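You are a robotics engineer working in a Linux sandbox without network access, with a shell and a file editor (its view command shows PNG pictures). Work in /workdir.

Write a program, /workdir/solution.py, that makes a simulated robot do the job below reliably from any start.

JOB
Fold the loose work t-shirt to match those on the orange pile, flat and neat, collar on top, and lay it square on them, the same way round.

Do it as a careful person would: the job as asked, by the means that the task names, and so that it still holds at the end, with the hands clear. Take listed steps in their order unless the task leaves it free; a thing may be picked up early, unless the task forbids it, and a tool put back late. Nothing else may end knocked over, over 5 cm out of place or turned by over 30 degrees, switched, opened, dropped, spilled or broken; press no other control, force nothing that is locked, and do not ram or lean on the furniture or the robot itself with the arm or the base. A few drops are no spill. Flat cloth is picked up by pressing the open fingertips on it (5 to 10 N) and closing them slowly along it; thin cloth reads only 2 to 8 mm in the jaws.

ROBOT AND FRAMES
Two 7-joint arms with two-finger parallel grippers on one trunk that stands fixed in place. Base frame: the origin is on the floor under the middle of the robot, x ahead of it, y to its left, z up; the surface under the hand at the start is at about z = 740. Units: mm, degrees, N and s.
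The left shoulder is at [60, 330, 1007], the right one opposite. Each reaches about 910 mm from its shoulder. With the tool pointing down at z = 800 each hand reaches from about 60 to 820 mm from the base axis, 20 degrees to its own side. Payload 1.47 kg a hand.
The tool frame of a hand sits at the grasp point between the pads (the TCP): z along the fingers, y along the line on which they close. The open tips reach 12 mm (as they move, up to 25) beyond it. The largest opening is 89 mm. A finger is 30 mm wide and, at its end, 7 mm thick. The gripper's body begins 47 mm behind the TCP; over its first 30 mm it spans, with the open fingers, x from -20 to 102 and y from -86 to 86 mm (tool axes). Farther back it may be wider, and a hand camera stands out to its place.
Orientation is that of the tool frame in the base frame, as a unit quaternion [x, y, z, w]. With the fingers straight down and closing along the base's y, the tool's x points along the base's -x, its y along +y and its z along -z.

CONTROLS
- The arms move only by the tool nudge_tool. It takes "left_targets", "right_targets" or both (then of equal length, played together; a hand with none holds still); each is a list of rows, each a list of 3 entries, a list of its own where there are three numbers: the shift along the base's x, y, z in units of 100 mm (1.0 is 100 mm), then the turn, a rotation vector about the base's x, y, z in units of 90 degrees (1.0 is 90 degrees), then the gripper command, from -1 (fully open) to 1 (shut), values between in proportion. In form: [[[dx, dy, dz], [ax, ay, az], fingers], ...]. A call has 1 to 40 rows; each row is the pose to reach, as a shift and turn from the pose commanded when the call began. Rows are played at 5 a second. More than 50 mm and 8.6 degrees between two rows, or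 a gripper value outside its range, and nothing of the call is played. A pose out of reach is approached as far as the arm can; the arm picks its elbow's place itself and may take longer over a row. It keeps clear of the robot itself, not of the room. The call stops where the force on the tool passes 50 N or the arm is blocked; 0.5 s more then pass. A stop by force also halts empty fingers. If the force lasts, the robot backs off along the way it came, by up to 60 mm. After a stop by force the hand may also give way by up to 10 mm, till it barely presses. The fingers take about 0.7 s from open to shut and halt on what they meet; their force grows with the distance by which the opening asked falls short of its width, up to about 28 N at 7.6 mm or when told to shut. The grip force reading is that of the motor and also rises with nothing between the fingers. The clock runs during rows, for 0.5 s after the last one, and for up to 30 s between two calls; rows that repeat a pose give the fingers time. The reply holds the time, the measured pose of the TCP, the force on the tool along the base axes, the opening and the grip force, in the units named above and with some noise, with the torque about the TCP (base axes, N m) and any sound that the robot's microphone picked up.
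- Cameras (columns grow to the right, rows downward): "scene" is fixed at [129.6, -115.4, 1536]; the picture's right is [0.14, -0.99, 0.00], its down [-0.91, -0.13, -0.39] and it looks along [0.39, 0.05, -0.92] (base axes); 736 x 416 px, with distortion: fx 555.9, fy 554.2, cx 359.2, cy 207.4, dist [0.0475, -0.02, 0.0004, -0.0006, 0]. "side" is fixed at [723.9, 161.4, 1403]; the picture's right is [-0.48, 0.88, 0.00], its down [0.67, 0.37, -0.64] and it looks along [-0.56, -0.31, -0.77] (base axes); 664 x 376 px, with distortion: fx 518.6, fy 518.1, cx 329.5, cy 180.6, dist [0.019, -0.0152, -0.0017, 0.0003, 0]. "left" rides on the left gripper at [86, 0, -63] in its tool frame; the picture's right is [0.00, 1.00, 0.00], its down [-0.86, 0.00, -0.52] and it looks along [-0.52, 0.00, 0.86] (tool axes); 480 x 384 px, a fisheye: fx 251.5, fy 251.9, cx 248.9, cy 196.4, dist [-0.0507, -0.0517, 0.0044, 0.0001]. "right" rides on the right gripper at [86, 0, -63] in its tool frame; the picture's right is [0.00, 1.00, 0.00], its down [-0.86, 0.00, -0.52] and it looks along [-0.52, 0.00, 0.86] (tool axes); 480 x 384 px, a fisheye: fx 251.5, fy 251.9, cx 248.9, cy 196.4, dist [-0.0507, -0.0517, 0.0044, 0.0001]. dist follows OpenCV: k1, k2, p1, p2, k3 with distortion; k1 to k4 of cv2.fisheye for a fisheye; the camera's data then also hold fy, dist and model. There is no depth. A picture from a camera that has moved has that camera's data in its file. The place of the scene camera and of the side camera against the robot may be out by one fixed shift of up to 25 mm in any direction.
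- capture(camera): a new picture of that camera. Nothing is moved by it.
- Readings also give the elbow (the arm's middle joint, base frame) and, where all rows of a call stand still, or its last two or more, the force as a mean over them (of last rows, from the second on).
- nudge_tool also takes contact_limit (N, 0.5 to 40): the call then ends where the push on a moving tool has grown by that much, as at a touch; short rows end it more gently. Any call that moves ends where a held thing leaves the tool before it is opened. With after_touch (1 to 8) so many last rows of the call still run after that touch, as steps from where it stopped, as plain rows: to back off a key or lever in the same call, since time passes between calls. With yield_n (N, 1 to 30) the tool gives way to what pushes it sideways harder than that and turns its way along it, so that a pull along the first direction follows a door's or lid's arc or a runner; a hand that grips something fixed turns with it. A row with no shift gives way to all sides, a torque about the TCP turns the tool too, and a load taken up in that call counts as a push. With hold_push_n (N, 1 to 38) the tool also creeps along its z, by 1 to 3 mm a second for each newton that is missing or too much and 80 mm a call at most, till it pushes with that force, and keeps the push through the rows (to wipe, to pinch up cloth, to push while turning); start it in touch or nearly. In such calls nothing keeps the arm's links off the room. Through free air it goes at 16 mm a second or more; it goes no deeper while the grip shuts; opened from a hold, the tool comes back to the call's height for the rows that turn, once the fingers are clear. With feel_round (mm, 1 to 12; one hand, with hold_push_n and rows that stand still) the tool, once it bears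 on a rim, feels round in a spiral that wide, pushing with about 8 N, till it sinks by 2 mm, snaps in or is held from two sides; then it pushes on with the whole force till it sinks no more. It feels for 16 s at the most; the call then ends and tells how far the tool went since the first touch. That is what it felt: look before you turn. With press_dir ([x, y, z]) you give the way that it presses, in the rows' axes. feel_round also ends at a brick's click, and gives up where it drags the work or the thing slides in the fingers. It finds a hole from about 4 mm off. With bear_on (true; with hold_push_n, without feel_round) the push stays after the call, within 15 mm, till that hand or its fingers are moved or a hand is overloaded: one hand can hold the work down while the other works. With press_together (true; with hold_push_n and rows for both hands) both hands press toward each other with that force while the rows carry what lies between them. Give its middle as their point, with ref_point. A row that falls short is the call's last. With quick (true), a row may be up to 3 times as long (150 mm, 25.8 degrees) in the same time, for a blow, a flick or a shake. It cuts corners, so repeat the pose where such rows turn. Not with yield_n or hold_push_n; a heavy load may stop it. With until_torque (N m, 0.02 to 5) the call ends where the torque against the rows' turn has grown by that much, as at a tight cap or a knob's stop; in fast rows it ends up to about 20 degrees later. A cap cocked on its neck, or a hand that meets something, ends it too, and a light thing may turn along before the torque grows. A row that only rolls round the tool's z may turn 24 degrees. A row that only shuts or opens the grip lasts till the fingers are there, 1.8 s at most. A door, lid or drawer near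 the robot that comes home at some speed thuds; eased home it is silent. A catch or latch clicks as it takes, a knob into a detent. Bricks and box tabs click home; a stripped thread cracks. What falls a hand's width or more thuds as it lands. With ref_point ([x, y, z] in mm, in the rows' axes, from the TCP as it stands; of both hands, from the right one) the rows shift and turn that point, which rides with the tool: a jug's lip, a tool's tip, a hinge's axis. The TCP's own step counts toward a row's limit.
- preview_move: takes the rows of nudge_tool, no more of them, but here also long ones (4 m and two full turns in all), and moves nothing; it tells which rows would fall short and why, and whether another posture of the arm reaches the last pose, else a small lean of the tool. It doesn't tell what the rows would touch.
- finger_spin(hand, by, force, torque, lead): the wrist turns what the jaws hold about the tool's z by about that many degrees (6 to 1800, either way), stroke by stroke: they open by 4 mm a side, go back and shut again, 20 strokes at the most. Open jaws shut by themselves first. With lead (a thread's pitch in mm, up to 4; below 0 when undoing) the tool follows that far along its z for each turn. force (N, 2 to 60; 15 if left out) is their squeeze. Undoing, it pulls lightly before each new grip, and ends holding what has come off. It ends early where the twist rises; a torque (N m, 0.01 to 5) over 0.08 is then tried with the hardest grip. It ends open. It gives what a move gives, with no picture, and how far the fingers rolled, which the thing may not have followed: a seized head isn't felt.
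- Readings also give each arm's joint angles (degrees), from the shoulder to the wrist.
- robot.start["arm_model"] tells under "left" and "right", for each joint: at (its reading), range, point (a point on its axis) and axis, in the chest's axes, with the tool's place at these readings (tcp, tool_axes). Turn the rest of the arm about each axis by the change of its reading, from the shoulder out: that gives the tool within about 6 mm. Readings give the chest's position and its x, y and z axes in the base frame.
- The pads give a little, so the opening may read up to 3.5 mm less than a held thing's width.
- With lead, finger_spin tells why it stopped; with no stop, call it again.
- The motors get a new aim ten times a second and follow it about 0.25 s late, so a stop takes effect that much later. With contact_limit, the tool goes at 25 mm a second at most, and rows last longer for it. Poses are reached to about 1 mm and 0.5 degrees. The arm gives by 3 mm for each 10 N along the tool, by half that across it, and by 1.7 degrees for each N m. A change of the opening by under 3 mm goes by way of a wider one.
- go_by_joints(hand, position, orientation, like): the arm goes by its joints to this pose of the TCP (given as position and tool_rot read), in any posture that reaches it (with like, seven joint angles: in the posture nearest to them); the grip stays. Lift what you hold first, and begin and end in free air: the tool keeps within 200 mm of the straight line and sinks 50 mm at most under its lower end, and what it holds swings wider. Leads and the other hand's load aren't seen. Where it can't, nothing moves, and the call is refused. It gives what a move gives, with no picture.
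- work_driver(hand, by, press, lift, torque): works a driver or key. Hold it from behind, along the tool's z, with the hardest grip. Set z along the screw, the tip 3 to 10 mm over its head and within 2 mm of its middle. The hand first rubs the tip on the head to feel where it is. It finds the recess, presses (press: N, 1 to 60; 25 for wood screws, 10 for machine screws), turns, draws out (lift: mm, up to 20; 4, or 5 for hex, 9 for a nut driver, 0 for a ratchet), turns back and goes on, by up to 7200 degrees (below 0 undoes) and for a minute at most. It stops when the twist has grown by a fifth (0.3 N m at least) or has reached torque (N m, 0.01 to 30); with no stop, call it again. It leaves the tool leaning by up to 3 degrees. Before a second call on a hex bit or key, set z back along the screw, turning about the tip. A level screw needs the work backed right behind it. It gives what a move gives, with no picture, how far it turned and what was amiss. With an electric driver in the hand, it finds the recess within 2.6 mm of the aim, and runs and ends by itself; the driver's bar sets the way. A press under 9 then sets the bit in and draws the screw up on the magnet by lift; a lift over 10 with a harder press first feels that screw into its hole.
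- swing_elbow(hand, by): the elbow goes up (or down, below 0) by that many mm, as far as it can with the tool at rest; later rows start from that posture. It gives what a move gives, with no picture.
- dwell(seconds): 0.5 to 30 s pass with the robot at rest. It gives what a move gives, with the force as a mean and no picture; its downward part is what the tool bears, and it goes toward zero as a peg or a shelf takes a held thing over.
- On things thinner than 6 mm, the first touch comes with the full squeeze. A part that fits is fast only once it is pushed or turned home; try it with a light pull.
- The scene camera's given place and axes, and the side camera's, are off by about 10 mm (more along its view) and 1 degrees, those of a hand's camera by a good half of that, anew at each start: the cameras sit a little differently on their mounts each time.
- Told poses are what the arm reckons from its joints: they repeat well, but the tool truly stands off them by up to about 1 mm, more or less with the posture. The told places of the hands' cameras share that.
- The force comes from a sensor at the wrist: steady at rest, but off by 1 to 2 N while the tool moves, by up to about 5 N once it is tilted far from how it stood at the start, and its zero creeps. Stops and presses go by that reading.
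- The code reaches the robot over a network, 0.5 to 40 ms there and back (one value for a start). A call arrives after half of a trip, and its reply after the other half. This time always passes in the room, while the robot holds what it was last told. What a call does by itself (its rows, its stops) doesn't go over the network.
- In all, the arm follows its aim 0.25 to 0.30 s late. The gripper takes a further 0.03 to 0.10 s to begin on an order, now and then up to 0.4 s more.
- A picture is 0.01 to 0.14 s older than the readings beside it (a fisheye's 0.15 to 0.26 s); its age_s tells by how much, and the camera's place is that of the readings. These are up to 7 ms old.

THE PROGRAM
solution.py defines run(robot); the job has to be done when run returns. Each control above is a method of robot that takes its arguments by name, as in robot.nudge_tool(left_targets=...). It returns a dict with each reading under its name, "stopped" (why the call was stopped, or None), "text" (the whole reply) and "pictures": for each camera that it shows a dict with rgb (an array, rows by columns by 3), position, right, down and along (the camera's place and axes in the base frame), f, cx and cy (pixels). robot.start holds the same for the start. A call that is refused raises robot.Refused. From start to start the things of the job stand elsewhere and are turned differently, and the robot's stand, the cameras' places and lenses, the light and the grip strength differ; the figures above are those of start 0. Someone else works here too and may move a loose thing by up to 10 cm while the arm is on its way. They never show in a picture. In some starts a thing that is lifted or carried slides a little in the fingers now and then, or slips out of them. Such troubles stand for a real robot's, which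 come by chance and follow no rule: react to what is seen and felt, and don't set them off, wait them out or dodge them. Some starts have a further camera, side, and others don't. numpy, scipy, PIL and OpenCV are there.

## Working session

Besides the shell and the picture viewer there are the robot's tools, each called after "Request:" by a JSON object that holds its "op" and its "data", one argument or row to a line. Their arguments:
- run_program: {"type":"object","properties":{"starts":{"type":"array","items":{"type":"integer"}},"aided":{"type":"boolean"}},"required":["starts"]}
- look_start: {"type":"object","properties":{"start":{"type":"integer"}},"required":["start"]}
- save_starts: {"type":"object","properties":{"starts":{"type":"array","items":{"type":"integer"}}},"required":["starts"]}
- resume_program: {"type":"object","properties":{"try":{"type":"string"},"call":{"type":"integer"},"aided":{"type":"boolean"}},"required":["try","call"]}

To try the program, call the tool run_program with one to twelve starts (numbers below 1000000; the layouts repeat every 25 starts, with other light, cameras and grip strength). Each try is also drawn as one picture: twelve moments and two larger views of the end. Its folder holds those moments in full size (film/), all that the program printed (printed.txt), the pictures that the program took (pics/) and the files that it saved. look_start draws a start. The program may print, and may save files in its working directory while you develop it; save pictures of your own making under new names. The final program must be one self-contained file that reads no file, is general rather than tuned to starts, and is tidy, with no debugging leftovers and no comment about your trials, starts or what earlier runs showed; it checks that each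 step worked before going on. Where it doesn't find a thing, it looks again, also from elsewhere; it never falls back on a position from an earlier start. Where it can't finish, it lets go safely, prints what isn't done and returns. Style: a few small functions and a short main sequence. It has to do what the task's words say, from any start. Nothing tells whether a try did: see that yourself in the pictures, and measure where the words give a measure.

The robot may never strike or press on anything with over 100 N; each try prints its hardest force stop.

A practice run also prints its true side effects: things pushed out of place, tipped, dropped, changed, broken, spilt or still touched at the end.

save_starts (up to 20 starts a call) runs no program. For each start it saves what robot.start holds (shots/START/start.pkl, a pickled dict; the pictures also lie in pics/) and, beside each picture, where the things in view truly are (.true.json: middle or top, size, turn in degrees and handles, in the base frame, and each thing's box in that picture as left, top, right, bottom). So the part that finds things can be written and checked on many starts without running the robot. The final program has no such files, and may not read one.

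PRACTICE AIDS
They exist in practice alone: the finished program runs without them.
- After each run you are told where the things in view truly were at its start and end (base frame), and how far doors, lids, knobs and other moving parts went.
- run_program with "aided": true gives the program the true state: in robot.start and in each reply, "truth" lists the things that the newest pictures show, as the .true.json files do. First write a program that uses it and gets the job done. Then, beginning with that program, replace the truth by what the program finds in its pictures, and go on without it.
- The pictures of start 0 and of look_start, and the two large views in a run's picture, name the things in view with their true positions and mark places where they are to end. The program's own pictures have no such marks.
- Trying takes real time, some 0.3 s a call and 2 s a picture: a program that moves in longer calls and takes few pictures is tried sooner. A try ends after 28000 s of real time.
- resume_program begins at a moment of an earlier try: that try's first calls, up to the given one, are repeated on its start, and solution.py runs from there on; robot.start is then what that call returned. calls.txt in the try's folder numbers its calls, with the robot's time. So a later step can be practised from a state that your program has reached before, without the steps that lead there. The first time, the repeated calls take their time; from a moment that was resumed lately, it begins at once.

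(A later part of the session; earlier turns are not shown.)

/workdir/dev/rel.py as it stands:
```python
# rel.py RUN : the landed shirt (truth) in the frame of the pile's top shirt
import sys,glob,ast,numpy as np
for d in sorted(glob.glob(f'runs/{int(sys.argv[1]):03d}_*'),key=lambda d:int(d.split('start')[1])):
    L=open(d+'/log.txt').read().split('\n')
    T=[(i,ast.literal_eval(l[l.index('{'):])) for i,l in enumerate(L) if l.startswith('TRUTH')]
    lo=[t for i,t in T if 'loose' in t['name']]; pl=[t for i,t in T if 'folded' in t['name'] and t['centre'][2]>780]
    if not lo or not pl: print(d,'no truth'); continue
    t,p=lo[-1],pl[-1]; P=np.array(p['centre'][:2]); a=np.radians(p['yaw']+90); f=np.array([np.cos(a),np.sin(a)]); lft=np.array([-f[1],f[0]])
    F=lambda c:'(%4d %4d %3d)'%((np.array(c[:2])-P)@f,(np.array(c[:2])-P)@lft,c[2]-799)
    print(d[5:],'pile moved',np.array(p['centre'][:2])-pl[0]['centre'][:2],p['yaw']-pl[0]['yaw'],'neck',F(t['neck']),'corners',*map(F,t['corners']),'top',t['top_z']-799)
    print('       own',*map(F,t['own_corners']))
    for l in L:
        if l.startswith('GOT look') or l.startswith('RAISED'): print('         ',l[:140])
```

Request:
{"op": "run_program", "data": {
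  "starts": [100,101,102,113,117,122,124,109],
  "aided": true
}}

```text
start 100: the program ran to its end; ended at 304 s after 158 calls; force stops 0; side effects: none; picture: runs/036_start100/film.png
truly, at the start (base frame, mm): loose work t-shirt middle [455.0, 51.0, 744.0], its own corners (two of the hem, then the upper outer ends) [[474.0, 364.0, 747.0], [642.0, -100.0, 746.0], [534.0, -328.0, 741.0], [531.0, 395.0, 741.0]], the middle of its top edge [664.0, 34.0, 742.0], 64% lying open
truly, at the end (base frame, mm): loose work t-shirt middle [416.0, -574.0, 811.0], its own corners (two of the hem, then the upper outer ends) [[558.0, -452.0, 806.0], [564.0, -619.0, 808.0], [492.0, -537.0, 821.0], [479.0, -595.0, 816.0]], the middle of its top edge [599.0, -548.0, 800.0], 29% lying open; folded orange t-shirt middle [437.0, -570.0, 789.0], turned -84.0 degrees
Done: the shirt lies folded on the pile.

start 101: the program ran to its end; ended at 312 s after 158 calls; force stops 0; side effects: none; picture: runs/036_start101/film.png
truly, at the start (base frame, mm): loose work t-shirt middle [454.0, 44.0, 744.0], its own corners (two of the hem, then the upper outer ends) [[427.0, 357.0, 747.0], [662.0, -77.0, 746.0], [589.0, -319.0, 741.0], [478.0, 396.0, 741.0]], the middle of its top edge [664.0, 58.0, 742.0], 64% lying open
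truly, at the end (base frame, mm): loose work t-shirt middle [517.0, -590.0, 812.0], its own corners (two of the hem, then the upper outer ends) [[647.0, -465.0, 807.0], [662.0, -634.0, 808.0], [572.0, -521.0, 821.0], [599.0, -622.0, 806.0]], the middle of its top edge [698.0, -538.0, 800.0], 29% lying open; folded orange t-shirt middle [539.0, -578.0, 789.0], turned -75.0 degrees
Done: the shirt lies folded on the pile.

start 102: the program ran to its end; ended at 316 s after 158 calls; force stops 0; side effects: none; picture: runs/036_start102/film.png
truly, at the start (base frame, mm): loose work t-shirt middle [451.0, 65.0, 744.0], its own corners (two of the hem, then the upper outer ends) [[474.0, 378.0, 747.0], [637.0, -88.0, 746.0], [526.0, -315.0, 741.0], [531.0, 409.0, 741.0]], the middle of its top edge [660.0, 46.0, 742.0], 64% lying open
truly, at the end (base frame, mm): loose work t-shirt middle [443.0, -563.0, 812.0], its own corners (two of the hem, then the upper outer ends) [[605.0, -505.0, 809.0], [576.0, -654.0, 807.0], [529.0, -526.0, 822.0], [499.0, -611.0, 813.0]], the middle of its top edge [631.0, -572.0, 800.0], 29% lying open; folded orange t-shirt middle [467.0, -562.0, 789.0], turned -97.0 degrees
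Done: the shirt lies folded on the pile.

start 113: the program ran to its end; ended at 304 s after 158 calls; force stops 0; side effects: none; picture: runs/036_start113/film.png
truly, at the start (base frame, mm): loose work t-shirt middle [461.0, 23.0, 744.0], its own corners (two of the hem, then the upper outer ends) [[485.0, 336.0, 747.0], [646.0, -131.0, 746.0], [535.0, -357.0, 741.0], [542.0, 366.0, 741.0]], the middle of its top edge [670.0, 3.0, 742.0], 64% lying open
truly, at the end (base frame, mm): loose work t-shirt middle [399.0, -597.0, 812.0], its own corners (two of the hem, then the upper outer ends) [[559.0, -521.0, 804.0], [546.0, -696.0, 806.0], [479.0, -560.0, 812.0], [435.0, -642.0, 806.0]], the middle of its top edge [583.0, -614.0, 800.0], 29% lying open; folded orange t-shirt middle [423.0, -593.0, 789.0], turned -96.0 degrees
Done: the shirt lies folded on the pile.

start 117: the program ran to its end; ended at 302 s after 158 calls; force stops 0; side effects: none; picture: runs/036_start117/film.png
truly, at the start (base frame, mm): loose work t-shirt middle [459.0, 69.0, 744.0], its own corners (two of the hem, then the upper outer ends) [[480.0, 382.0, 747.0], [646.0, -83.0, 746.0], [536.0, -311.0, 741.0], [537.0, 413.0, 741.0]], the middle of its top edge [668.0, 51.0, 742.0], 64% lying open
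truly, at the end (base frame, mm): loose work t-shirt middle [424.0, -589.0, 811.0], its own corners (two of the hem, then the upper outer ends) [[589.0, -524.0, 806.0], [553.0, -694.0, 804.0], [500.0, -548.0, 819.0], [493.0, -631.0, 807.0]], the middle of its top edge [610.0, -597.0, 800.0], 29% lying open; folded orange t-shirt middle [449.0, -587.0, 789.0], turned -96.0 degrees
Done: the shirt lies folded on the pile.

start 122: the program ran to its end; ended at 314 s after 158 calls; force stops 0; side effects: none; picture: runs/036_start122/film.png
truly, at the start (base frame, mm): loose work t-shirt middle [458.0, -18.0, 744.0], its own corners (two of the hem, then the upper outer ends) [[469.0, 296.0, 747.0], [648.0, -165.0, 746.0], [545.0, -396.0, 741.0], [526.0, 328.0, 741.0]], the middle of its top edge [667.0, -31.0, 742.0], 64% lying open
truly, at the end (base frame, mm): loose work t-shirt middle [399.0, -649.0, 812.0], its own corners (two of the hem, then the upper outer ends) [[557.0, -584.0, 804.0], [526.0, -756.0, 804.0], [476.0, -607.0, 813.0], [450.0, -697.0, 823.0]], the middle of its top edge [586.0, -665.0, 800.0], 30% lying open; folded orange t-shirt middle [423.0, -646.0, 789.0], turned -96.0 degrees
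Done: the shirt lies folded on the pile.

start 124: the program ran to its end; ended at 304 s after 158 calls; force stops 0; side effects: none; picture: runs/036_start124/film.png
truly, at the start (base frame, mm): loose work t-shirt middle [486.0, 67.0, 744.0], its own corners (two of the hem, then the upper outer ends) [[532.0, 378.0, 747.0], [659.0, -100.0, 746.0], [531.0, -318.0, 741.0], [592.0, 403.0, 741.0]], the middle of its top edge [692.0, 32.0, 742.0], 64% lying open; folded orange t-shirt middle [476.0, -579.0, 789.0], turned -92.0 degrees; folded orange t-shirt middle [486.0, -586.0, 769.0], turned -91.0 degrees; folded orange t-shirt middle [491.0, -583.0, 749.0], turned -94.0 degrees
truly, at the end (base frame, mm): loose work t-shirt middle [465.0, -568.0, 811.0], its own corners (two of the hem, then the upper outer ends) [[614.0, -426.0, 802.0], [617.0, -645.0, 809.0], [537.0, -519.0, 810.0], [536.0, -607.0, 813.0]], the middle of its top edge [649.0, -557.0, 800.0], 29% lying open; folded orange t-shirt middle [489.0, -568.0, 789.0], turned -88.0 degrees
Done: the shirt lies folded on the pile.

start 109: the program ran to its end; ended at 324 s after 173 calls; force stops 0; side effects: none; picture: runs/036_start109/film.png
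truly, at the start (base frame, mm): loose work t-shirt middle [484.0, 118.0, 744.0], its own corners (two of the hem, then the upper outer ends) [[503.0, 431.0, 746.0], [671.0, -33.0, 746.0], [563.0, -262.0, 741.0], [560.0, 462.0, 741.0]], the middle of its top edge [693.0, 101.0, 742.0], 64% lying open
truly, at the end (base frame, mm): loose work t-shirt middle [533.0, -487.0, 810.0], its own corners (two of the hem, then the upper outer ends) [[673.0, -384.0, 804.0], [684.0, -518.0, 811.0], [600.0, -435.0, 819.0], [579.0, -519.0, 803.0]], the middle of its top edge [713.0, -450.0, 800.0], 29% lying open; folded orange t-shirt middle [557.0, -480.0, 789.0], turned -83.0 degrees
Done: the shirt lies folded on the pile.
```

```bash
cd /workdir; python3 dev/rel.py 36 | grep -v "GOT look"; grep -h "STOP\|SHORT\|RAISED" runs/036_*/log.txt | grep -v "feel" | cut -c1-200 | head -20; python3 dev/ov.py "036_*" 4 1.05 813 170 750 -790 -300 right:-1
```

```text
036_start100 pile moved [9. 7.] 3.0 neck ( 163    4   1) corners (-175  127  15) (-176 -144  14) ( 159 -131   2) ( 149  141   9) top 38.0
       own ( 132  104   7) ( 121  -62   9) (  58   27  22) (  39  -29  17)
036_start101 pile moved [5. 5.] 2.0 neck ( 163   -2   1) corners (-172  129  19) (-178 -143  12) ( 153 -138   4) ( 148  132   1) top 40.0
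       own ( 133   81   8) ( 104  -85   9) (  46   46  22) (  46  -58   7)
036_start102 pile moved [6. 8.] 2.0 neck ( 163   10   1) corners (-177 -140  16) ( 157 -137   5) ( 153  133   7) (-182  130  15) top 35.0
       own ( 130   73  10) ( 119  -78   8) (  57   43  23) (  37  -44  14)
036_start109 pile moved [2. 6.] 1.0 neck ( 158   10   1) corners (-183  125  11) (-175 -139  13) ( 134 -144  -2) ( 151  133  13) top 38.0
       own ( 126   81   5) ( 121  -53  12) (  48   39  20) (  17  -41   4)
036_start113 pile moved [8. 6.] 1.0 neck ( 161   -4   1) corners (-170 -147  11) ( 145 -151  -1) ( 148  131  13) (-180  126   6) top 38.0
       own ( 127   85   5) ( 133  -89   7) (  52   38  13) (  17  -47   7)
036_start117 pile moved [4. 9.] 0.0 neck ( 161    6   1) corners (-175 -143   5) ( 147 -143   5) ( 145  138   0) (-181  122  19) top 39.0
       own ( 132   77   7) ( 114  -95   5) (  46   44  20) (  48  -39   8)
036_start122 pile moved [ 2. 10.] 0.0 neck ( 164   -1   1) corners (-178 -140  20) ( 147 -149   5) ( 152  133  10) (-182  125  24) top 39.0
       own ( 126   75   5) ( 113  -98   5) (  48   44  14) (  32  -47  24)
036_start124 pile moved [13. 11.] 4.0 neck ( 160    5   1) corners (-180  127  13) (-175 -140  11) ( 153 -132   3) ( 134  150   5) top 40.0
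       own ( 129  137   3) ( 125  -81  10) (  49   47  11) (  45  -40  14)
#57 nudge measure_pile t=115.5 wall=1114 STOP stopped in row 26 (right hand): the force on the tool changed by as much as was asked; the commanded pose now lies on the row's line, as far along as the 
#133 nudge pat_flat t=259.0 wall=2477 STOP stopped in row 14 (right hand): the force on the tool changed by as much as was asked; the commanded pose now lies on the row's line, as far along as the too
#136 nudge pat_flat t=264.3 wall=2534 STOP stopped in row 14 (right hand): the force on the tool changed by as much as was asked; the commanded pose now lies on the row's line, as far along as the too
#139 nudge pat_flat t=269.7 wall=2596 STOP stopped in row 14 (right hand): the force on the tool changed by as much as was asked; the commanded pose now lies on the row's line, as far along as the too
#142 nudge pat_flat t=275.0 wall=2663 STOP stopped in row 14 (right hand): the force on the tool changed by as much as was asked; the commanded pose now lies on the row's line, as far along as the too
#145 nudge pat_flat t=280.0 wall=2710 STOP stopped in row 14 (right hand): the force on the tool changed by as much as was asked; the commanded pose now lies on the row's line, as far along as the too
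#57 nudge measure_pile t=114.5 wall=1056 STOP stopped in row 26 (right hand): the force on the tool changed by as much as was asked; the commanded pose now lies on the row's line, as far along as the 
#133 nudge pat_flat t=265.5 wall=2509 STOP stopped in row 14 (right hand): the force on the tool changed by as much as was asked; the commanded pose now lies on the row's line, as far along as the too
#136 nudge pat_flat t=271.0 wall=2570 STOP stopped in row 15 (right hand): the force on the tool changed by as much as was asked; the commanded pose now lies on the row's line, as far along as the too
#139 nudge pat_flat t=276.5 wall=2635 STOP stopped in row 14 (right hand): the force on the tool changed by as much as was asked; the commanded pose now lies on the row's line, as far along as the too
#142 nudge pat_flat t=281.8 wall=2702 STOP stopped in row 14 (right hand): the force on the tool changed by as much as was asked; the commanded pose now lies on the row's line, as far along as the too
#145 nudge pat_flat t=287.0 wall=2751 STOP stopped in row 14 (right hand): the force on the tool changed by as much as was asked; the commanded pose now lies on the row's line, as far along as the too
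#57 nudge measure_pile t=127.2 wall=1075 STOP stopped in row 26 (right hand): the force on the tool changed by as much as was asked; the commanded pose now lies on the row's line, as far along as the 
#133 nudge pat_flat t=269.8 wall=2387 STOP stopped in row 14 (right hand): the force on the tool changed by as much as was asked; the commanded pose now lies on the row's line, as far along as the too
#136 nudge pat_flat t=275.2 wall=2438 STOP stopped in row 15 (right hand): the force on the tool changed by as much as was asked; the commanded pose now lies on the row's line, as far along as the too
#139 nudge pat_flat t=280.6 wall=2515 STOP stopped in row 14 (right hand): the force on the tool changed by as much as was asked; the commanded pose now lies on the row's line, as far along as the too
#142 nudge pat_flat t=285.9 wall=2586 STOP stopped in row 14 (right hand): the force on the tool changed by as much as was asked; the commanded pose now lies on the row's line, as far along as the too
#145 nudge pat_flat t=291.0 wall=2654 STOP stopped in row 14 (right hand): the force on the tool changed by as much as was asked; the commanded pose now lies on the row's line, as far along as the too
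#72 nudge measure_pile t=133.3 wall=949 STOP stopped in row 26 (right hand): the force on the tool changed by as much as was asked; the commanded pose now lies on the row's line, as far along as the t
#148 nudge pat_flat t=277.5 wall=2322 STOP stopped in row 14 (right hand): the force on the tool changed by as much as was asked; the commanded pose now lies on the row's line, as far along as the too
```

View /workdir/dev/m.png

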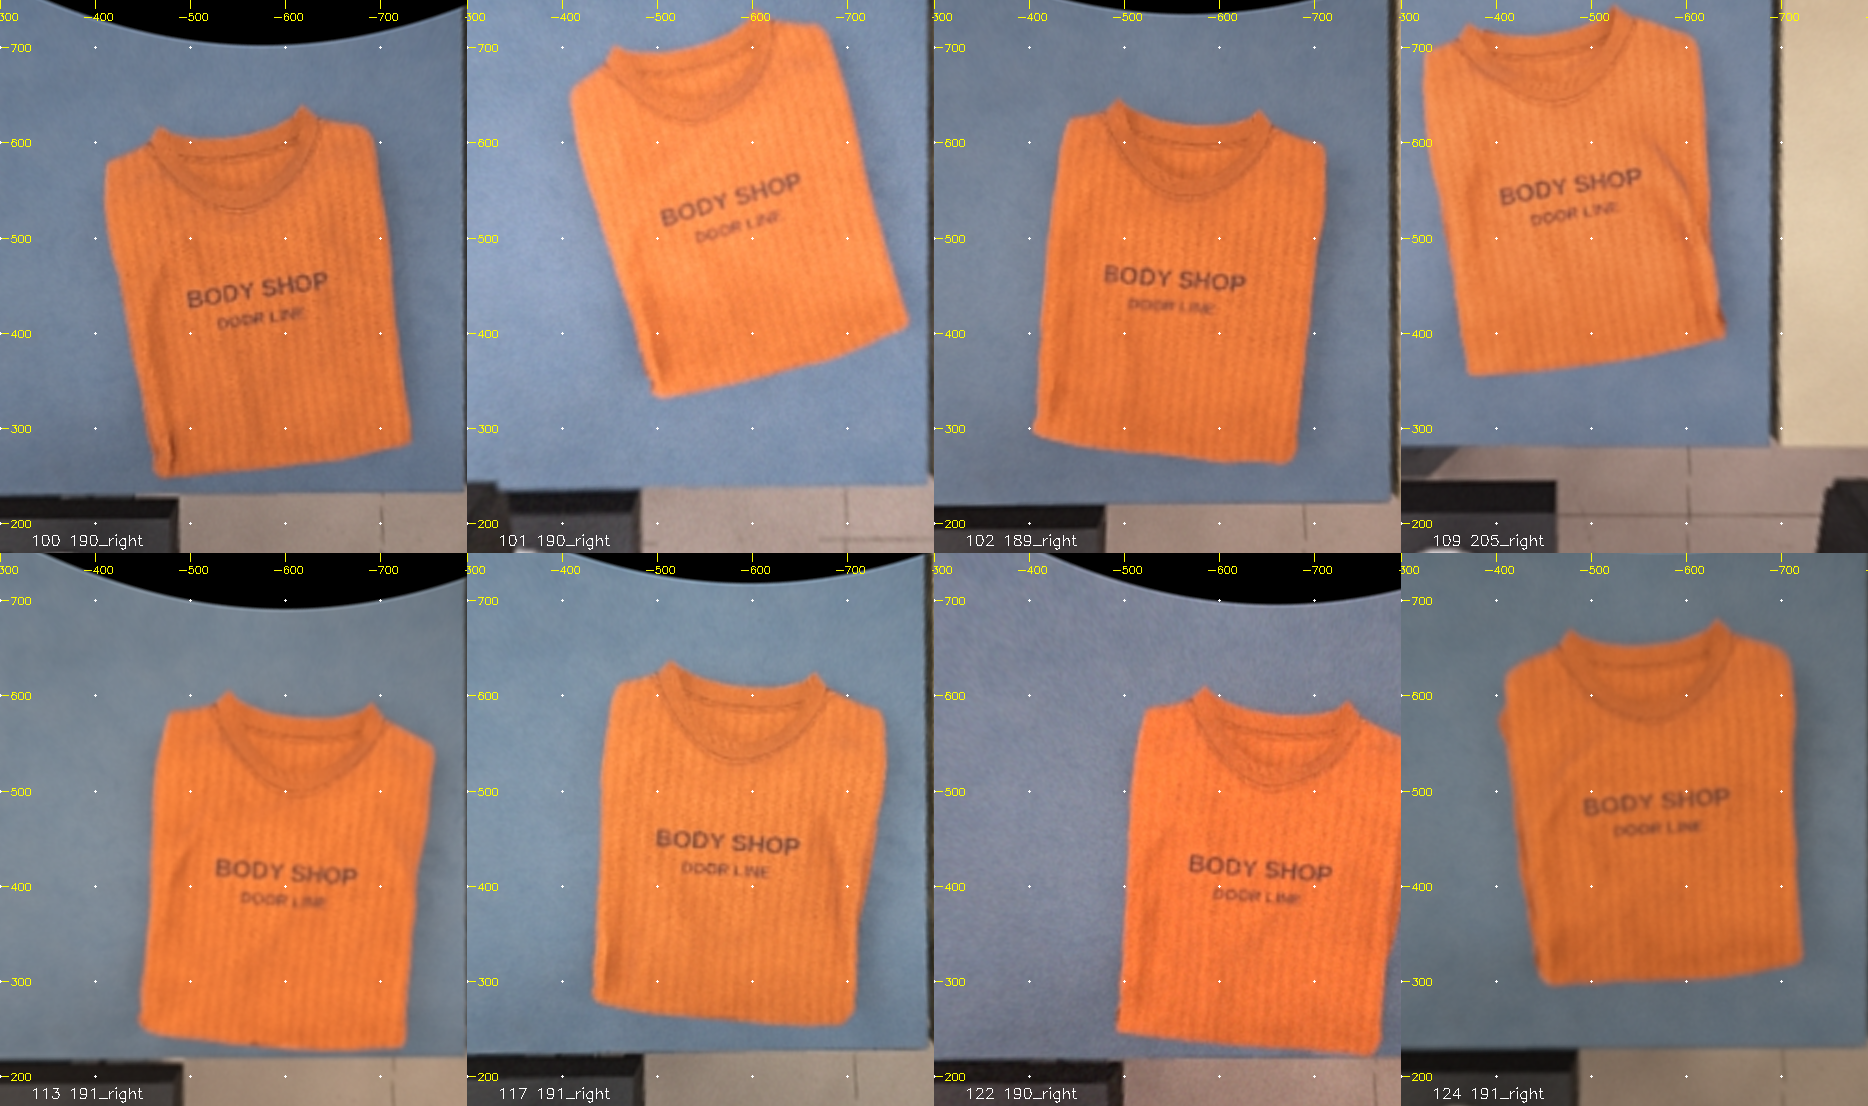

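```bash
cd /workdir; cp dev/final.py dev/final_b.py; cp dev/final.py solution.py; grep -n "truth\|open(\|#" solution.py; python3 -m pyflakes solution.py 2>/dev/null; wc -l solution.py; awk 'length>135' solution.py | wc -l
```

```text
26:TIP, OPEN_TIP = 25, 12  # how far shut and open fingertips reach beyond the TCP
27:LENS = (86, 0, -63)  # the hand camera's place in the tool frame
28:OPEN, EMPTY = 89, 1.2  # the widest opening, and what shut jaws read at most with nothing in them
30:FLAT = TABLE + 3  # the level of cloth that lies flat
34:CELL = 2.0  # of a plan view, whose cells lie at GRID
36:FINGER_ROW = 235  # a hand camera shows the fingers below this row
47:# ---------------------------------------------------------------- geometry
124:# ---------------------------------------------------------------- arms
227:# ---------------------------------------------------------------- seeing
408:def lies_open(shirt):
429:# ---------------------------------------------------------------- handling
622:# ---------------------------------------------------------------- the job
679 solution.py
0
```

Request:
{"op": "run_program", "data": {
  "starts": [200,201,202,203,204,205,206,207,208,209,210,211]
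}}

```text
start 200: the program ran to its end; ended at 307 s after 160 calls; force stops 0; side effects: none; picture: runs/037_start200/film.png
truly, at the start (base frame, mm): loose work t-shirt middle [455.0, 51.0, 744.0], its own corners (two of the hem, then the upper outer ends) [[474.0, 364.0, 747.0], [642.0, -100.0, 746.0], [534.0, -328.0, 741.0], [531.0, 395.0, 741.0]], the middle of its top edge [664.0, 34.0, 742.0], 64% lying open
truly, at the end (base frame, mm): loose work t-shirt middle [413.0, -580.0, 811.0], its own corners (two of the hem, then the upper outer ends) [[562.0, -482.0, 804.0], [570.0, -645.0, 809.0], [483.0, -520.0, 816.0], [485.0, -633.0, 818.0]], the middle of its top edge [597.0, -555.0, 800.0], 29% lying open; folded orange t-shirt middle [433.0, -574.0, 789.0], turned -85.0 degrees
Done: the shirt lies folded on the pile.

start 201: the program ran to its end; ended at 313 s after 158 calls; force stops 0; side effects: none; picture: runs/037_start201/film.png
truly, at the start (base frame, mm): loose work t-shirt middle [454.0, 44.0, 744.0], its own corners (two of the hem, then the upper outer ends) [[427.0, 357.0, 747.0], [662.0, -77.0, 746.0], [589.0, -319.0, 741.0], [478.0, 396.0, 741.0]], the middle of its top edge [664.0, 58.0, 742.0], 64% lying open
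truly, at the end (base frame, mm): loose work t-shirt middle [514.0, -578.0, 811.0], its own corners (two of the hem, then the upper outer ends) [[638.0, -444.0, 810.0], [671.0, -613.0, 813.0], [574.0, -514.0, 808.0], [601.0, -611.0, 815.0]], the middle of its top edge [695.0, -531.0, 800.0], 29% lying open; folded orange t-shirt middle [535.0, -573.0, 789.0], turned -76.0 degrees
Done: the shirt lies folded on the pile.

start 202: the program ran to its end; ended at 304 s after 158 calls; force stops 0; side effects: none; picture: runs/037_start202/film.png
truly, at the start (base frame, mm): loose work t-shirt middle [451.0, 65.0, 744.0], its own corners (two of the hem, then the upper outer ends) [[474.0, 378.0, 747.0], [637.0, -88.0, 746.0], [526.0, -315.0, 741.0], [531.0, 408.0, 741.0]], the middle of its top edge [660.0, 46.0, 742.0], 64% lying open
truly, at the end (base frame, mm): loose work t-shirt middle [439.0, -563.0, 812.0], its own corners (two of the hem, then the upper outer ends) [[593.0, -498.0, 815.0], [565.0, -681.0, 804.0], [517.0, -545.0, 825.0], [495.0, -603.0, 805.0]], the middle of its top edge [627.0, -579.0, 800.0], 30% lying open; folded orange t-shirt middle [464.0, -564.0, 789.0], turned -99.0 degrees
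Done: the shirt lies folded on the pile.

start 203: the program ran to its end; ended at 308 s after 158 calls; force stops 0; side effects: none; picture: runs/037_start203/film.png
truly, at the start (base frame, mm): loose work t-shirt middle [468.0, 4.0, 744.0], its own corners (two of the hem, then the upper outer ends) [[448.0, 318.0, 747.0], [672.0, -122.0, 746.0], [593.0, -362.0, 741.0], [501.0, 356.0, 741.0]], the middle of its top edge [677.0, 13.0, 742.0], 64% lying open; folded orange t-shirt middle [402.0, -623.0, 789.0], turned -87.0 degrees; folded orange t-shirt middle [412.0, -623.0, 769.0], turned -86.0 degrees; folded orange t-shirt middle [417.0, -620.0, 749.0], turned -89.0 degrees
truly, at the end (base frame, mm): loose work t-shirt middle [385.0, -623.0, 813.0], its own corners (two of the hem, then the upper outer ends) [[525.0, -525.0, 804.0], [542.0, -673.0, 808.0], [465.0, -582.0, 818.0], [426.0, -651.0, 822.0]], the middle of its top edge [570.0, -602.0, 800.0], 29% lying open; folded orange t-shirt middle [414.0, -614.0, 789.0], turned -85.0 degrees
Done: the shirt lies folded on the pile.

start 204: the program ran to its end; ended at 297 s after 158 calls; force stops 0; side effects: none; picture: runs/037_start204/film.png
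truly, at the start (base frame, mm): loose work t-shirt middle [478.0, 41.0, 744.0], its own corners (two of the hem, then the upper outer ends) [[474.0, 355.0, 747.0], [676.0, -96.0, 746.0], [584.0, -332.0, 741.0], [529.0, 390.0, 741.0]], the middle of its top edge [687.0, 39.0, 742.0], 64% lying open
truly, at the end (base frame, mm): loose work t-shirt middle [448.0, -598.0, 811.0], its own corners (two of the hem, then the upper outer ends) [[610.0, -515.0, 804.0], [594.0, -677.0, 806.0], [524.0, -553.0, 809.0], [514.0, -654.0, 819.0]], the middle of its top edge [633.0, -605.0, 800.0], 29% lying open; folded orange t-shirt middle [469.0, -594.0, 789.0], turned -94.0 degrees
Done: the shirt lies folded on the pile.

start 205: the program ran to its end; ended at 318 s after 173 calls; force stops 0; side effects: none; picture: runs/037_start205/film.png
truly, at the start (base frame, mm): loose work t-shirt middle [509.0, 132.0, 744.0], its own corners (two of the hem, then the upper outer ends) [[560.0, 442.0, 747.0], [680.0, -37.0, 746.0], [549.0, -253.0, 741.0], [620.0, 467.0, 741.0]], the middle of its top edge [715.0, 94.0, 742.0], 64% lying open
truly, at the end (base frame, mm): loose work t-shirt middle [532.0, -549.0, 812.0], its own corners (two of the hem, then the upper outer ends) [[679.0, -459.0, 805.0], [687.0, -607.0, 806.0], [611.0, -507.0, 812.0], [592.0, -575.0, 805.0]], the middle of its top edge [719.0, -517.0, 800.0], 29% lying open; folded orange t-shirt middle [553.0, -543.0, 789.0], turned -84.0 degrees
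Done: the shirt lies folded on the pile.

start 206: the program ran to its end; ended at 339 s after 173 calls; force stops 0; side effects: none; picture: runs/037_start206/film.png
truly, at the start (base frame, mm): loose work t-shirt middle [465.0, 151.0, 744.0], its own corners (two of the hem, then the upper outer ends) [[440.0, 464.0, 747.0], [671.0, 28.0, 746.0], [596.0, -214.0, 741.0], [492.0, 503.0, 741.0]], the middle of its top edge [674.0, 163.0, 742.0], 64% lying open
truly, at the end (base frame, mm): loose work t-shirt middle [498.0, -465.0, 813.0], its own corners (two of the hem, then the upper outer ends) [[658.0, -383.0, 803.0], [644.0, -579.0, 806.0], [562.0, -408.0, 812.0], [559.0, -521.0, 813.0]], the middle of its top edge [681.0, -465.0, 800.0], 28% lying open; folded orange t-shirt middle [525.0, -466.0, 789.0], turned -92.0 degrees
Done: the shirt lies folded on the pile.

start 207: the program ran to its end; ended at 332 s after 173 calls; force stops 0; side effects: none; picture: runs/037_start207/film.png
truly, at the start (base frame, mm): loose work t-shirt middle [483.0, 162.0, 744.0], its own corners (two of the hem, then the upper outer ends) [[555.0, 467.0, 747.0], [642.0, -19.0, 746.0], [497.0, -226.0, 741.0], [616.0, 488.0, 741.0]], the middle of its top edge [686.0, 110.0, 742.0], 63% lying open
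truly, at the end (base frame, mm): loose work t-shirt middle [509.0, -500.0, 812.0], its own corners (two of the hem, then the upper outer ends) [[657.0, -432.0, 808.0], [652.0, -571.0, 803.0], [595.0, -466.0, 829.0], [586.0, -541.0, 818.0]], the middle of its top edge [696.0, -486.0, 800.0], 29% lying open; folded orange t-shirt middle [526.0, -498.0, 789.0], turned -91.0 degrees
Done: the shirt lies folded on the pile.

start 208: the program ran to its end; ended at 307 s after 158 calls; force stops 0; side effects: none; picture: runs/037_start208/film.png
truly, at the start (base frame, mm): loose work t-shirt middle [496.0, 30.0, 744.0], its own corners (two of the hem, then the upper outer ends) [[505.0, 343.0, 747.0], [689.0, -115.0, 746.0], [588.0, -347.0, 741.0], [561.0, 376.0, 741.0]], the middle of its top edge [706.0, 20.0, 742.0], 64% lying open
truly, at the end (base frame, mm): loose work t-shirt middle [443.0, -572.0, 812.0], its own corners (two of the hem, then the upper outer ends) [[571.0, -439.0, 804.0], [600.0, -621.0, 808.0], [502.0, -508.0, 811.0], [526.0, -600.0, 816.0]], the middle of its top edge [625.0, -536.0, 800.0], 30% lying open; folded orange t-shirt middle [465.0, -566.0, 789.0], turned -80.0 degrees
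Done: the shirt lies folded on the pile.

start 209: the program ran to its end; ended at 328 s after 173 calls; force stops 0; side effects: none; picture: runs/037_start209/film.png
truly, at the start (base frame, mm): loose work t-shirt middle [484.0, 118.0, 744.0], its own corners (two of the hem, then the upper outer ends) [[503.0, 431.0, 746.0], [671.0, -33.0, 746.0], [563.0, -261.0, 741.0], [560.0, 462.0, 741.0]], the middle of its top edge [693.0, 101.0, 742.0], 64% lying open; folded orange t-shirt middle [555.0, -486.0, 789.0], turned -84.0 degrees
truly, at the end (base frame, mm): loose work t-shirt middle [532.0, -490.0, 812.0], its own corners (two of the hem, then the upper outer ends) [[673.0, -385.0, 810.0], [691.0, -557.0, 807.0], [598.0, -439.0, 820.0], [601.0, -523.0, 819.0]], the middle of its top edge [713.0, -456.0, 801.0], 28% lying open; folded orange t-shirt middle [560.0, -480.0, 789.0], turned -83.0 degrees
Done: the shirt lies folded on the pile.

start 210: the program ran to its end; ended at 324 s after 158 calls; force stops 0; side effects: none; picture: runs/037_start210/film.png
truly, at the start (base frame, mm): loose work t-shirt middle [442.0, 35.0, 744.0], its own corners (two of the hem, then the upper outer ends) [[487.0, 346.0, 746.0], [616.0, -131.0, 746.0], [489.0, -350.0, 741.0], [546.0, 372.0, 741.0]], the middle of its top edge [648.0, 1.0, 742.0], 64% lying open
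truly, at the end (base frame, mm): loose work t-shirt middle [387.0, -604.0, 812.0], its own corners (two of the hem, then the upper outer ends) [[530.0, -494.0, 804.0], [541.0, -680.0, 804.0], [458.0, -558.0, 813.0], [443.0, -634.0, 817.0]], the middle of its top edge [572.0, -599.0, 800.0], 30% lying open; folded orange t-shirt middle [410.0, -601.0, 789.0], turned -88.0 degrees
Done: the shirt lies folded on the pile.

start 211: the program ran to its end; ended at 328 s after 173 calls; force stops 0; side effects: none; picture: runs/037_start211/film.png
truly, at the start (base frame, mm): loose work t-shirt middle [520.0, 122.0, 744.0], its own corners (two of the hem, then the upper outer ends) [[523.0, 436.0, 747.0], [715.0, -19.0, 746.0], [618.0, -253.0, 741.0], [579.0, 470.0, 741.0]], the middle of its top edge [730.0, 116.0, 742.0], 64% lying open
truly, at the end (base frame, mm): loose work t-shirt middle [525.0, -486.0, 811.0], its own corners (two of the hem, then the upper outer ends) [[695.0, -408.0, 809.0], [676.0, -595.0, 803.0], [596.0, -447.0, 819.0], [582.0, -527.0, 805.0]], the middle of its top edge [705.0, -495.0, 800.0], 29% lying open; folded orange t-shirt middle [548.0, -484.0, 789.0], turned -95.0 degrees
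Done: the shirt lies folded on the pile.
```

```bash
cd /workdir; python3 dev/ov.py "037_*" 4 1.15 813 190 770 -800 -290 right:-1; ls runs/037_start200
```

```text
calls.txt
film
film.png
pics
printed.txt
solution.py
```

View /workdir/dev/m.png

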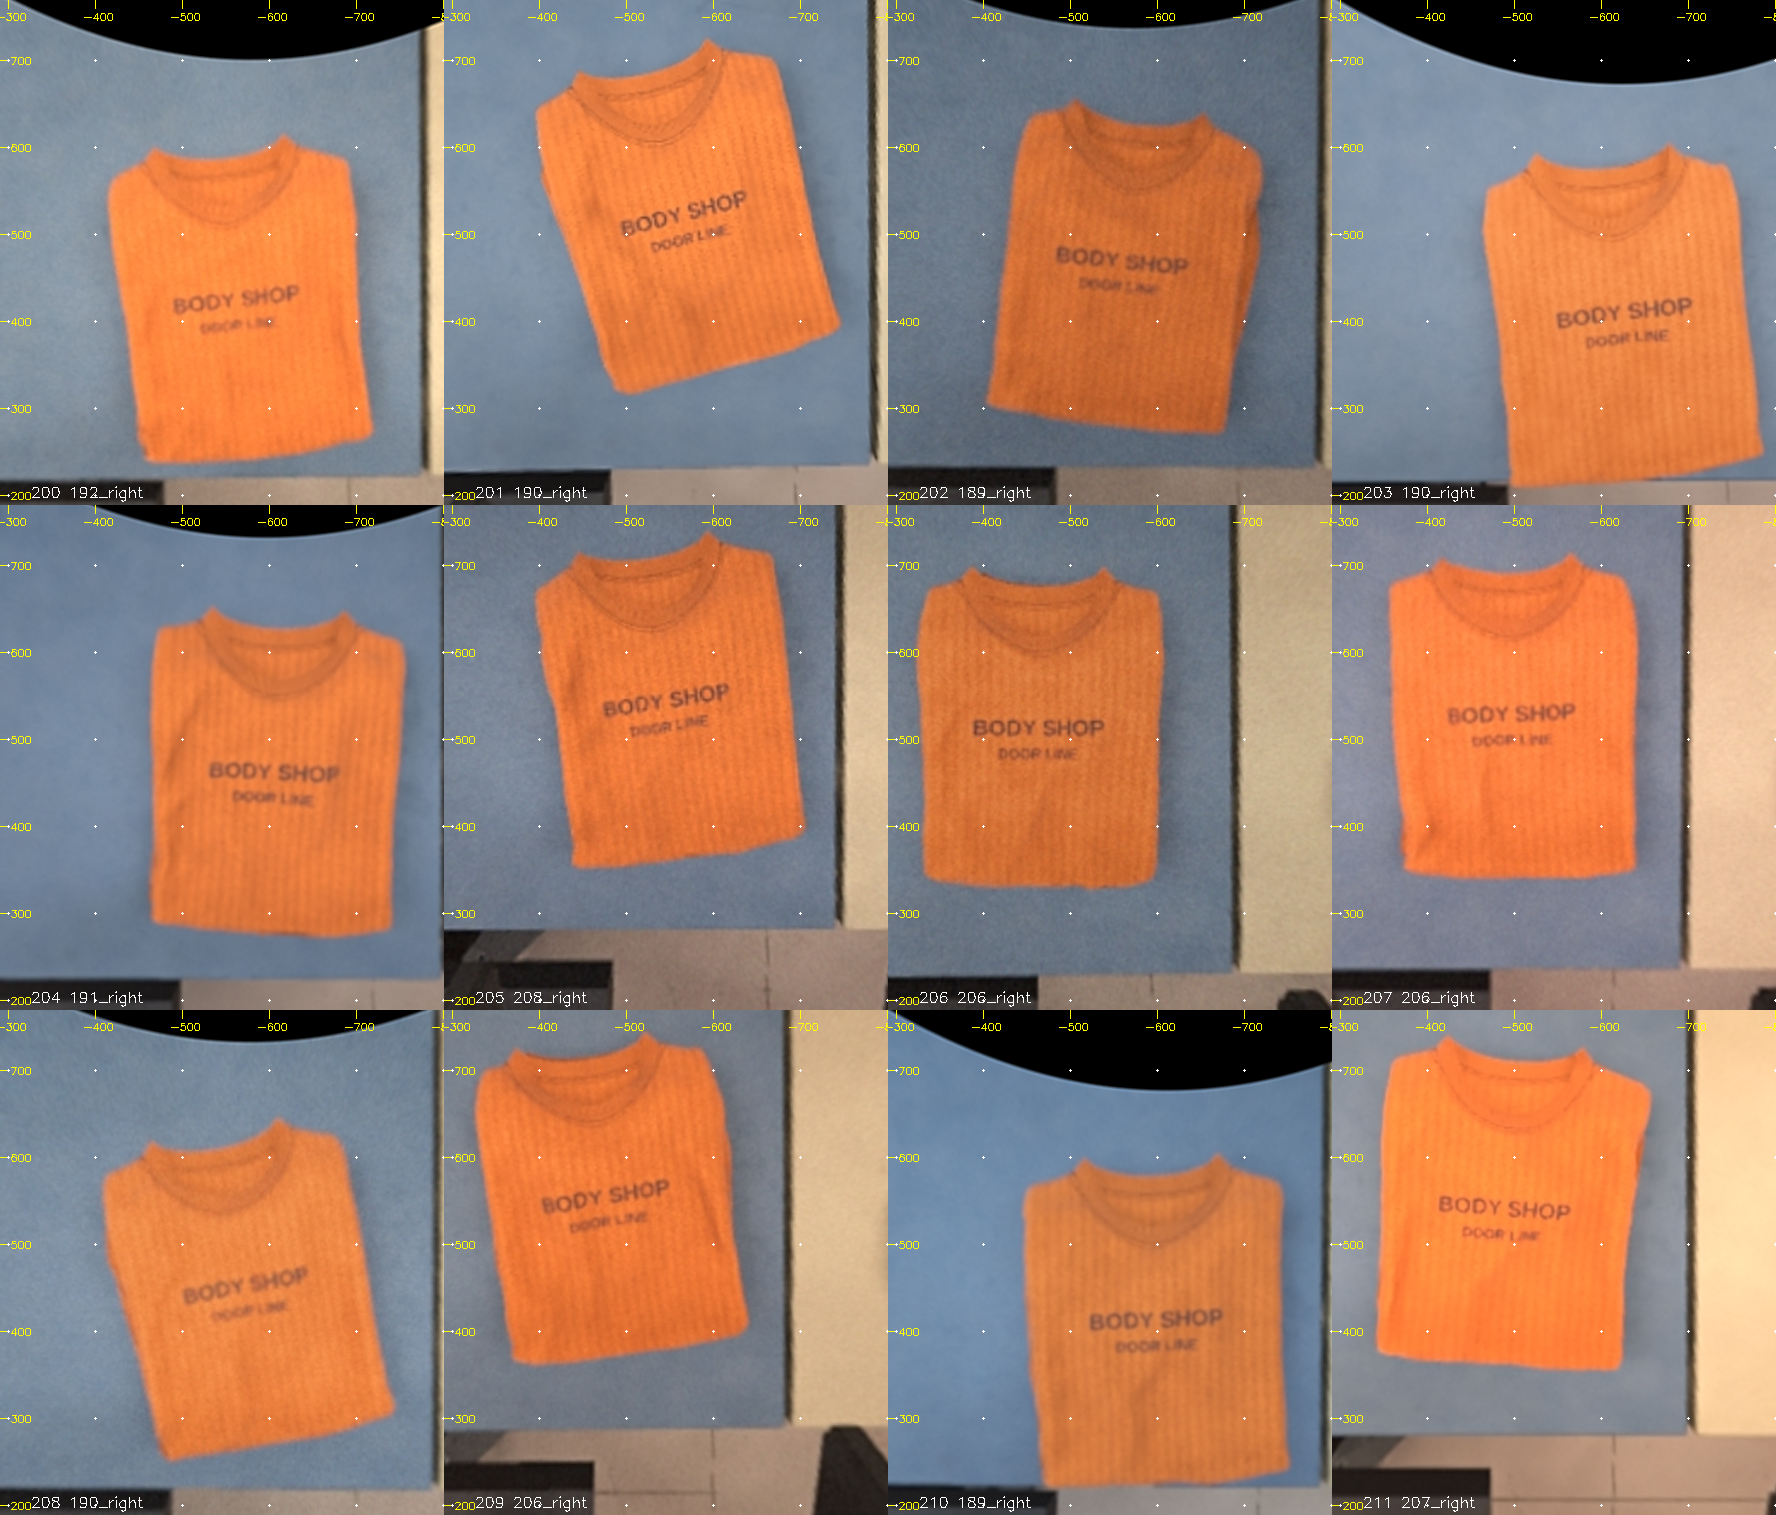

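View /workdir/runs/037_start206/film.png

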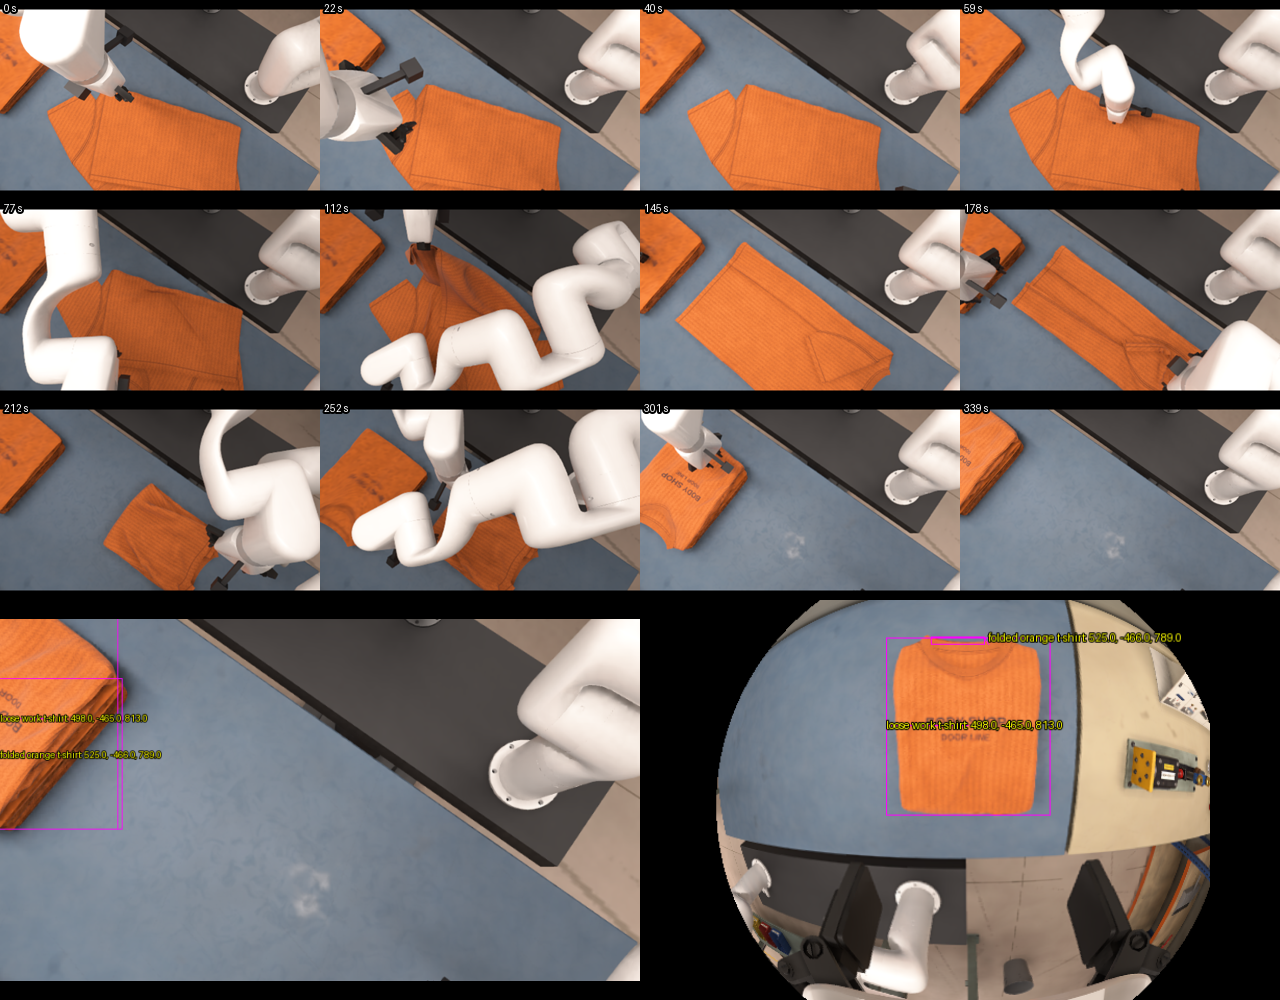

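```bash
cd /workdir; ls runs/037_start200/pics | grep png | tr '\n' ' '; echo; tail -45 runs/037_start200/calls.txt | cut -c1-150; cat runs/037_start200/printed.txt; cat dev/t9.py | head -40
```

```text
000_left.png 000_right.png 000_scene.png 000_side.png 005_right.png 008_right.png 012_right.png 015_right.png 019_right.png 024_left.png 027_left.png 031_left.png 035_left.png 039_left.png 045_right.png 053_left.png 068_left.png 077_right.png 083_left.png 086_right.png 098_left.png 104_left.png 106_right.png 113_left.png 125_left.png 129_right.png 139_right.png 145_left.png 147_right.png 161_right.png 183_right.png 192_right.png 
115 221.0 s nudge_tool
116 222.0 s dwell
117 222.0 s capture
118 223.2 s dwell
119 223.2 s capture
120 224.6 s nudge_tool
121 228.2 s nudge_tool
122 231.7 s nudge_tool
123 237.8 s nudge_tool
124 242.0 s nudge_tool
125 243.2 s nudge_tool
126 245.4 s nudge_tool
127 247.0 s nudge_tool
128 251.1 s go_by_joints
129 253.7 s go_by_joints
130 254.7 s dwell
131 254.7 s capture
132 257.1 s go_by_joints
133 258.6 s nudge_tool
134 262.0 s nudge_tool
135 262.9 s nudge_tool
136 263.9 s nudge_tool
137 267.4 s nudge_tool
138 268.3 s nudge_tool
139 269.5 s nudge_tool
140 272.9 s nudge_tool
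141 274.0 s nudge_tool
142 275.0 s nudge_tool
143 278.3 s nudge_tool
144 279.3 s nudge_tool
145 280.1 s nudge_tool
146 283.4 s nudge_tool
147 284.4 s nudge_tool
148 286.0 s nudge_tool
149 287.9 s go_by_joints
150 288.9 s dwell
151 288.9 s capture
152 290.9 s go_by_joints
153 292.0 s nudge_tool
154 297.2 s nudge_tool
155 301.9 s nudge_tool
156 304.1 s nudge_tool
157 306.1 s go_by_joints
158 307.2 s dwell
159 307.2 s capture
Done: the shirt lies folded on the pile.
import sys; sys.path.insert(0,'dev')
from t6 import *
from lib0 import ortho
from ov import grid
# t9.py RUN starts... : strip, packet, and stack in plan view with raised contrast
rows=[]
for s in sys.argv[2:]:
    V=[v for v in views(sys.argv[1]) if v[0].endswith('start'+s)]
    lf=[v[1] for v in V if v[2]=='left' and v[3]=='look/view_from']
    rt=[v[1] for v in V if v[2]=='right' and v[3].endswith('look/view_from')]
    def P(f,z,xr,yr):
        im=ortho(load(f),z,1.1,xr,yr); g=np.log(im[...,1]+1.0); m=(im[...,0].astype(int)-im[...,2])>60
        g=cv2.GaussianBlur(g,(0,0),1.5); g=(g-np.median(g[m]))*450+150
        return np.uint8(np.clip(g,0,255))*m
    row=np.hstack([P(lf[-2],748,(240,640),(-270,500)),P(lf[-1],755,(240,640),(-50,370)),P(rt[-2],813,(0,0) if 0 else (lambda c:(c-200,c+200))(int(load(rt[-2])['position'][0])),(lambda c:(c-180,c+180))(int(load(rt[-2])['position'][1])))])
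    row=np.ascontiguousarray(np.uint8(row)); cv2.putText(row,s,(5,20),0,0.7,255,2); rows.append(row)
cv2.imwrite('dev/m.png',np.vstack(rows))
```

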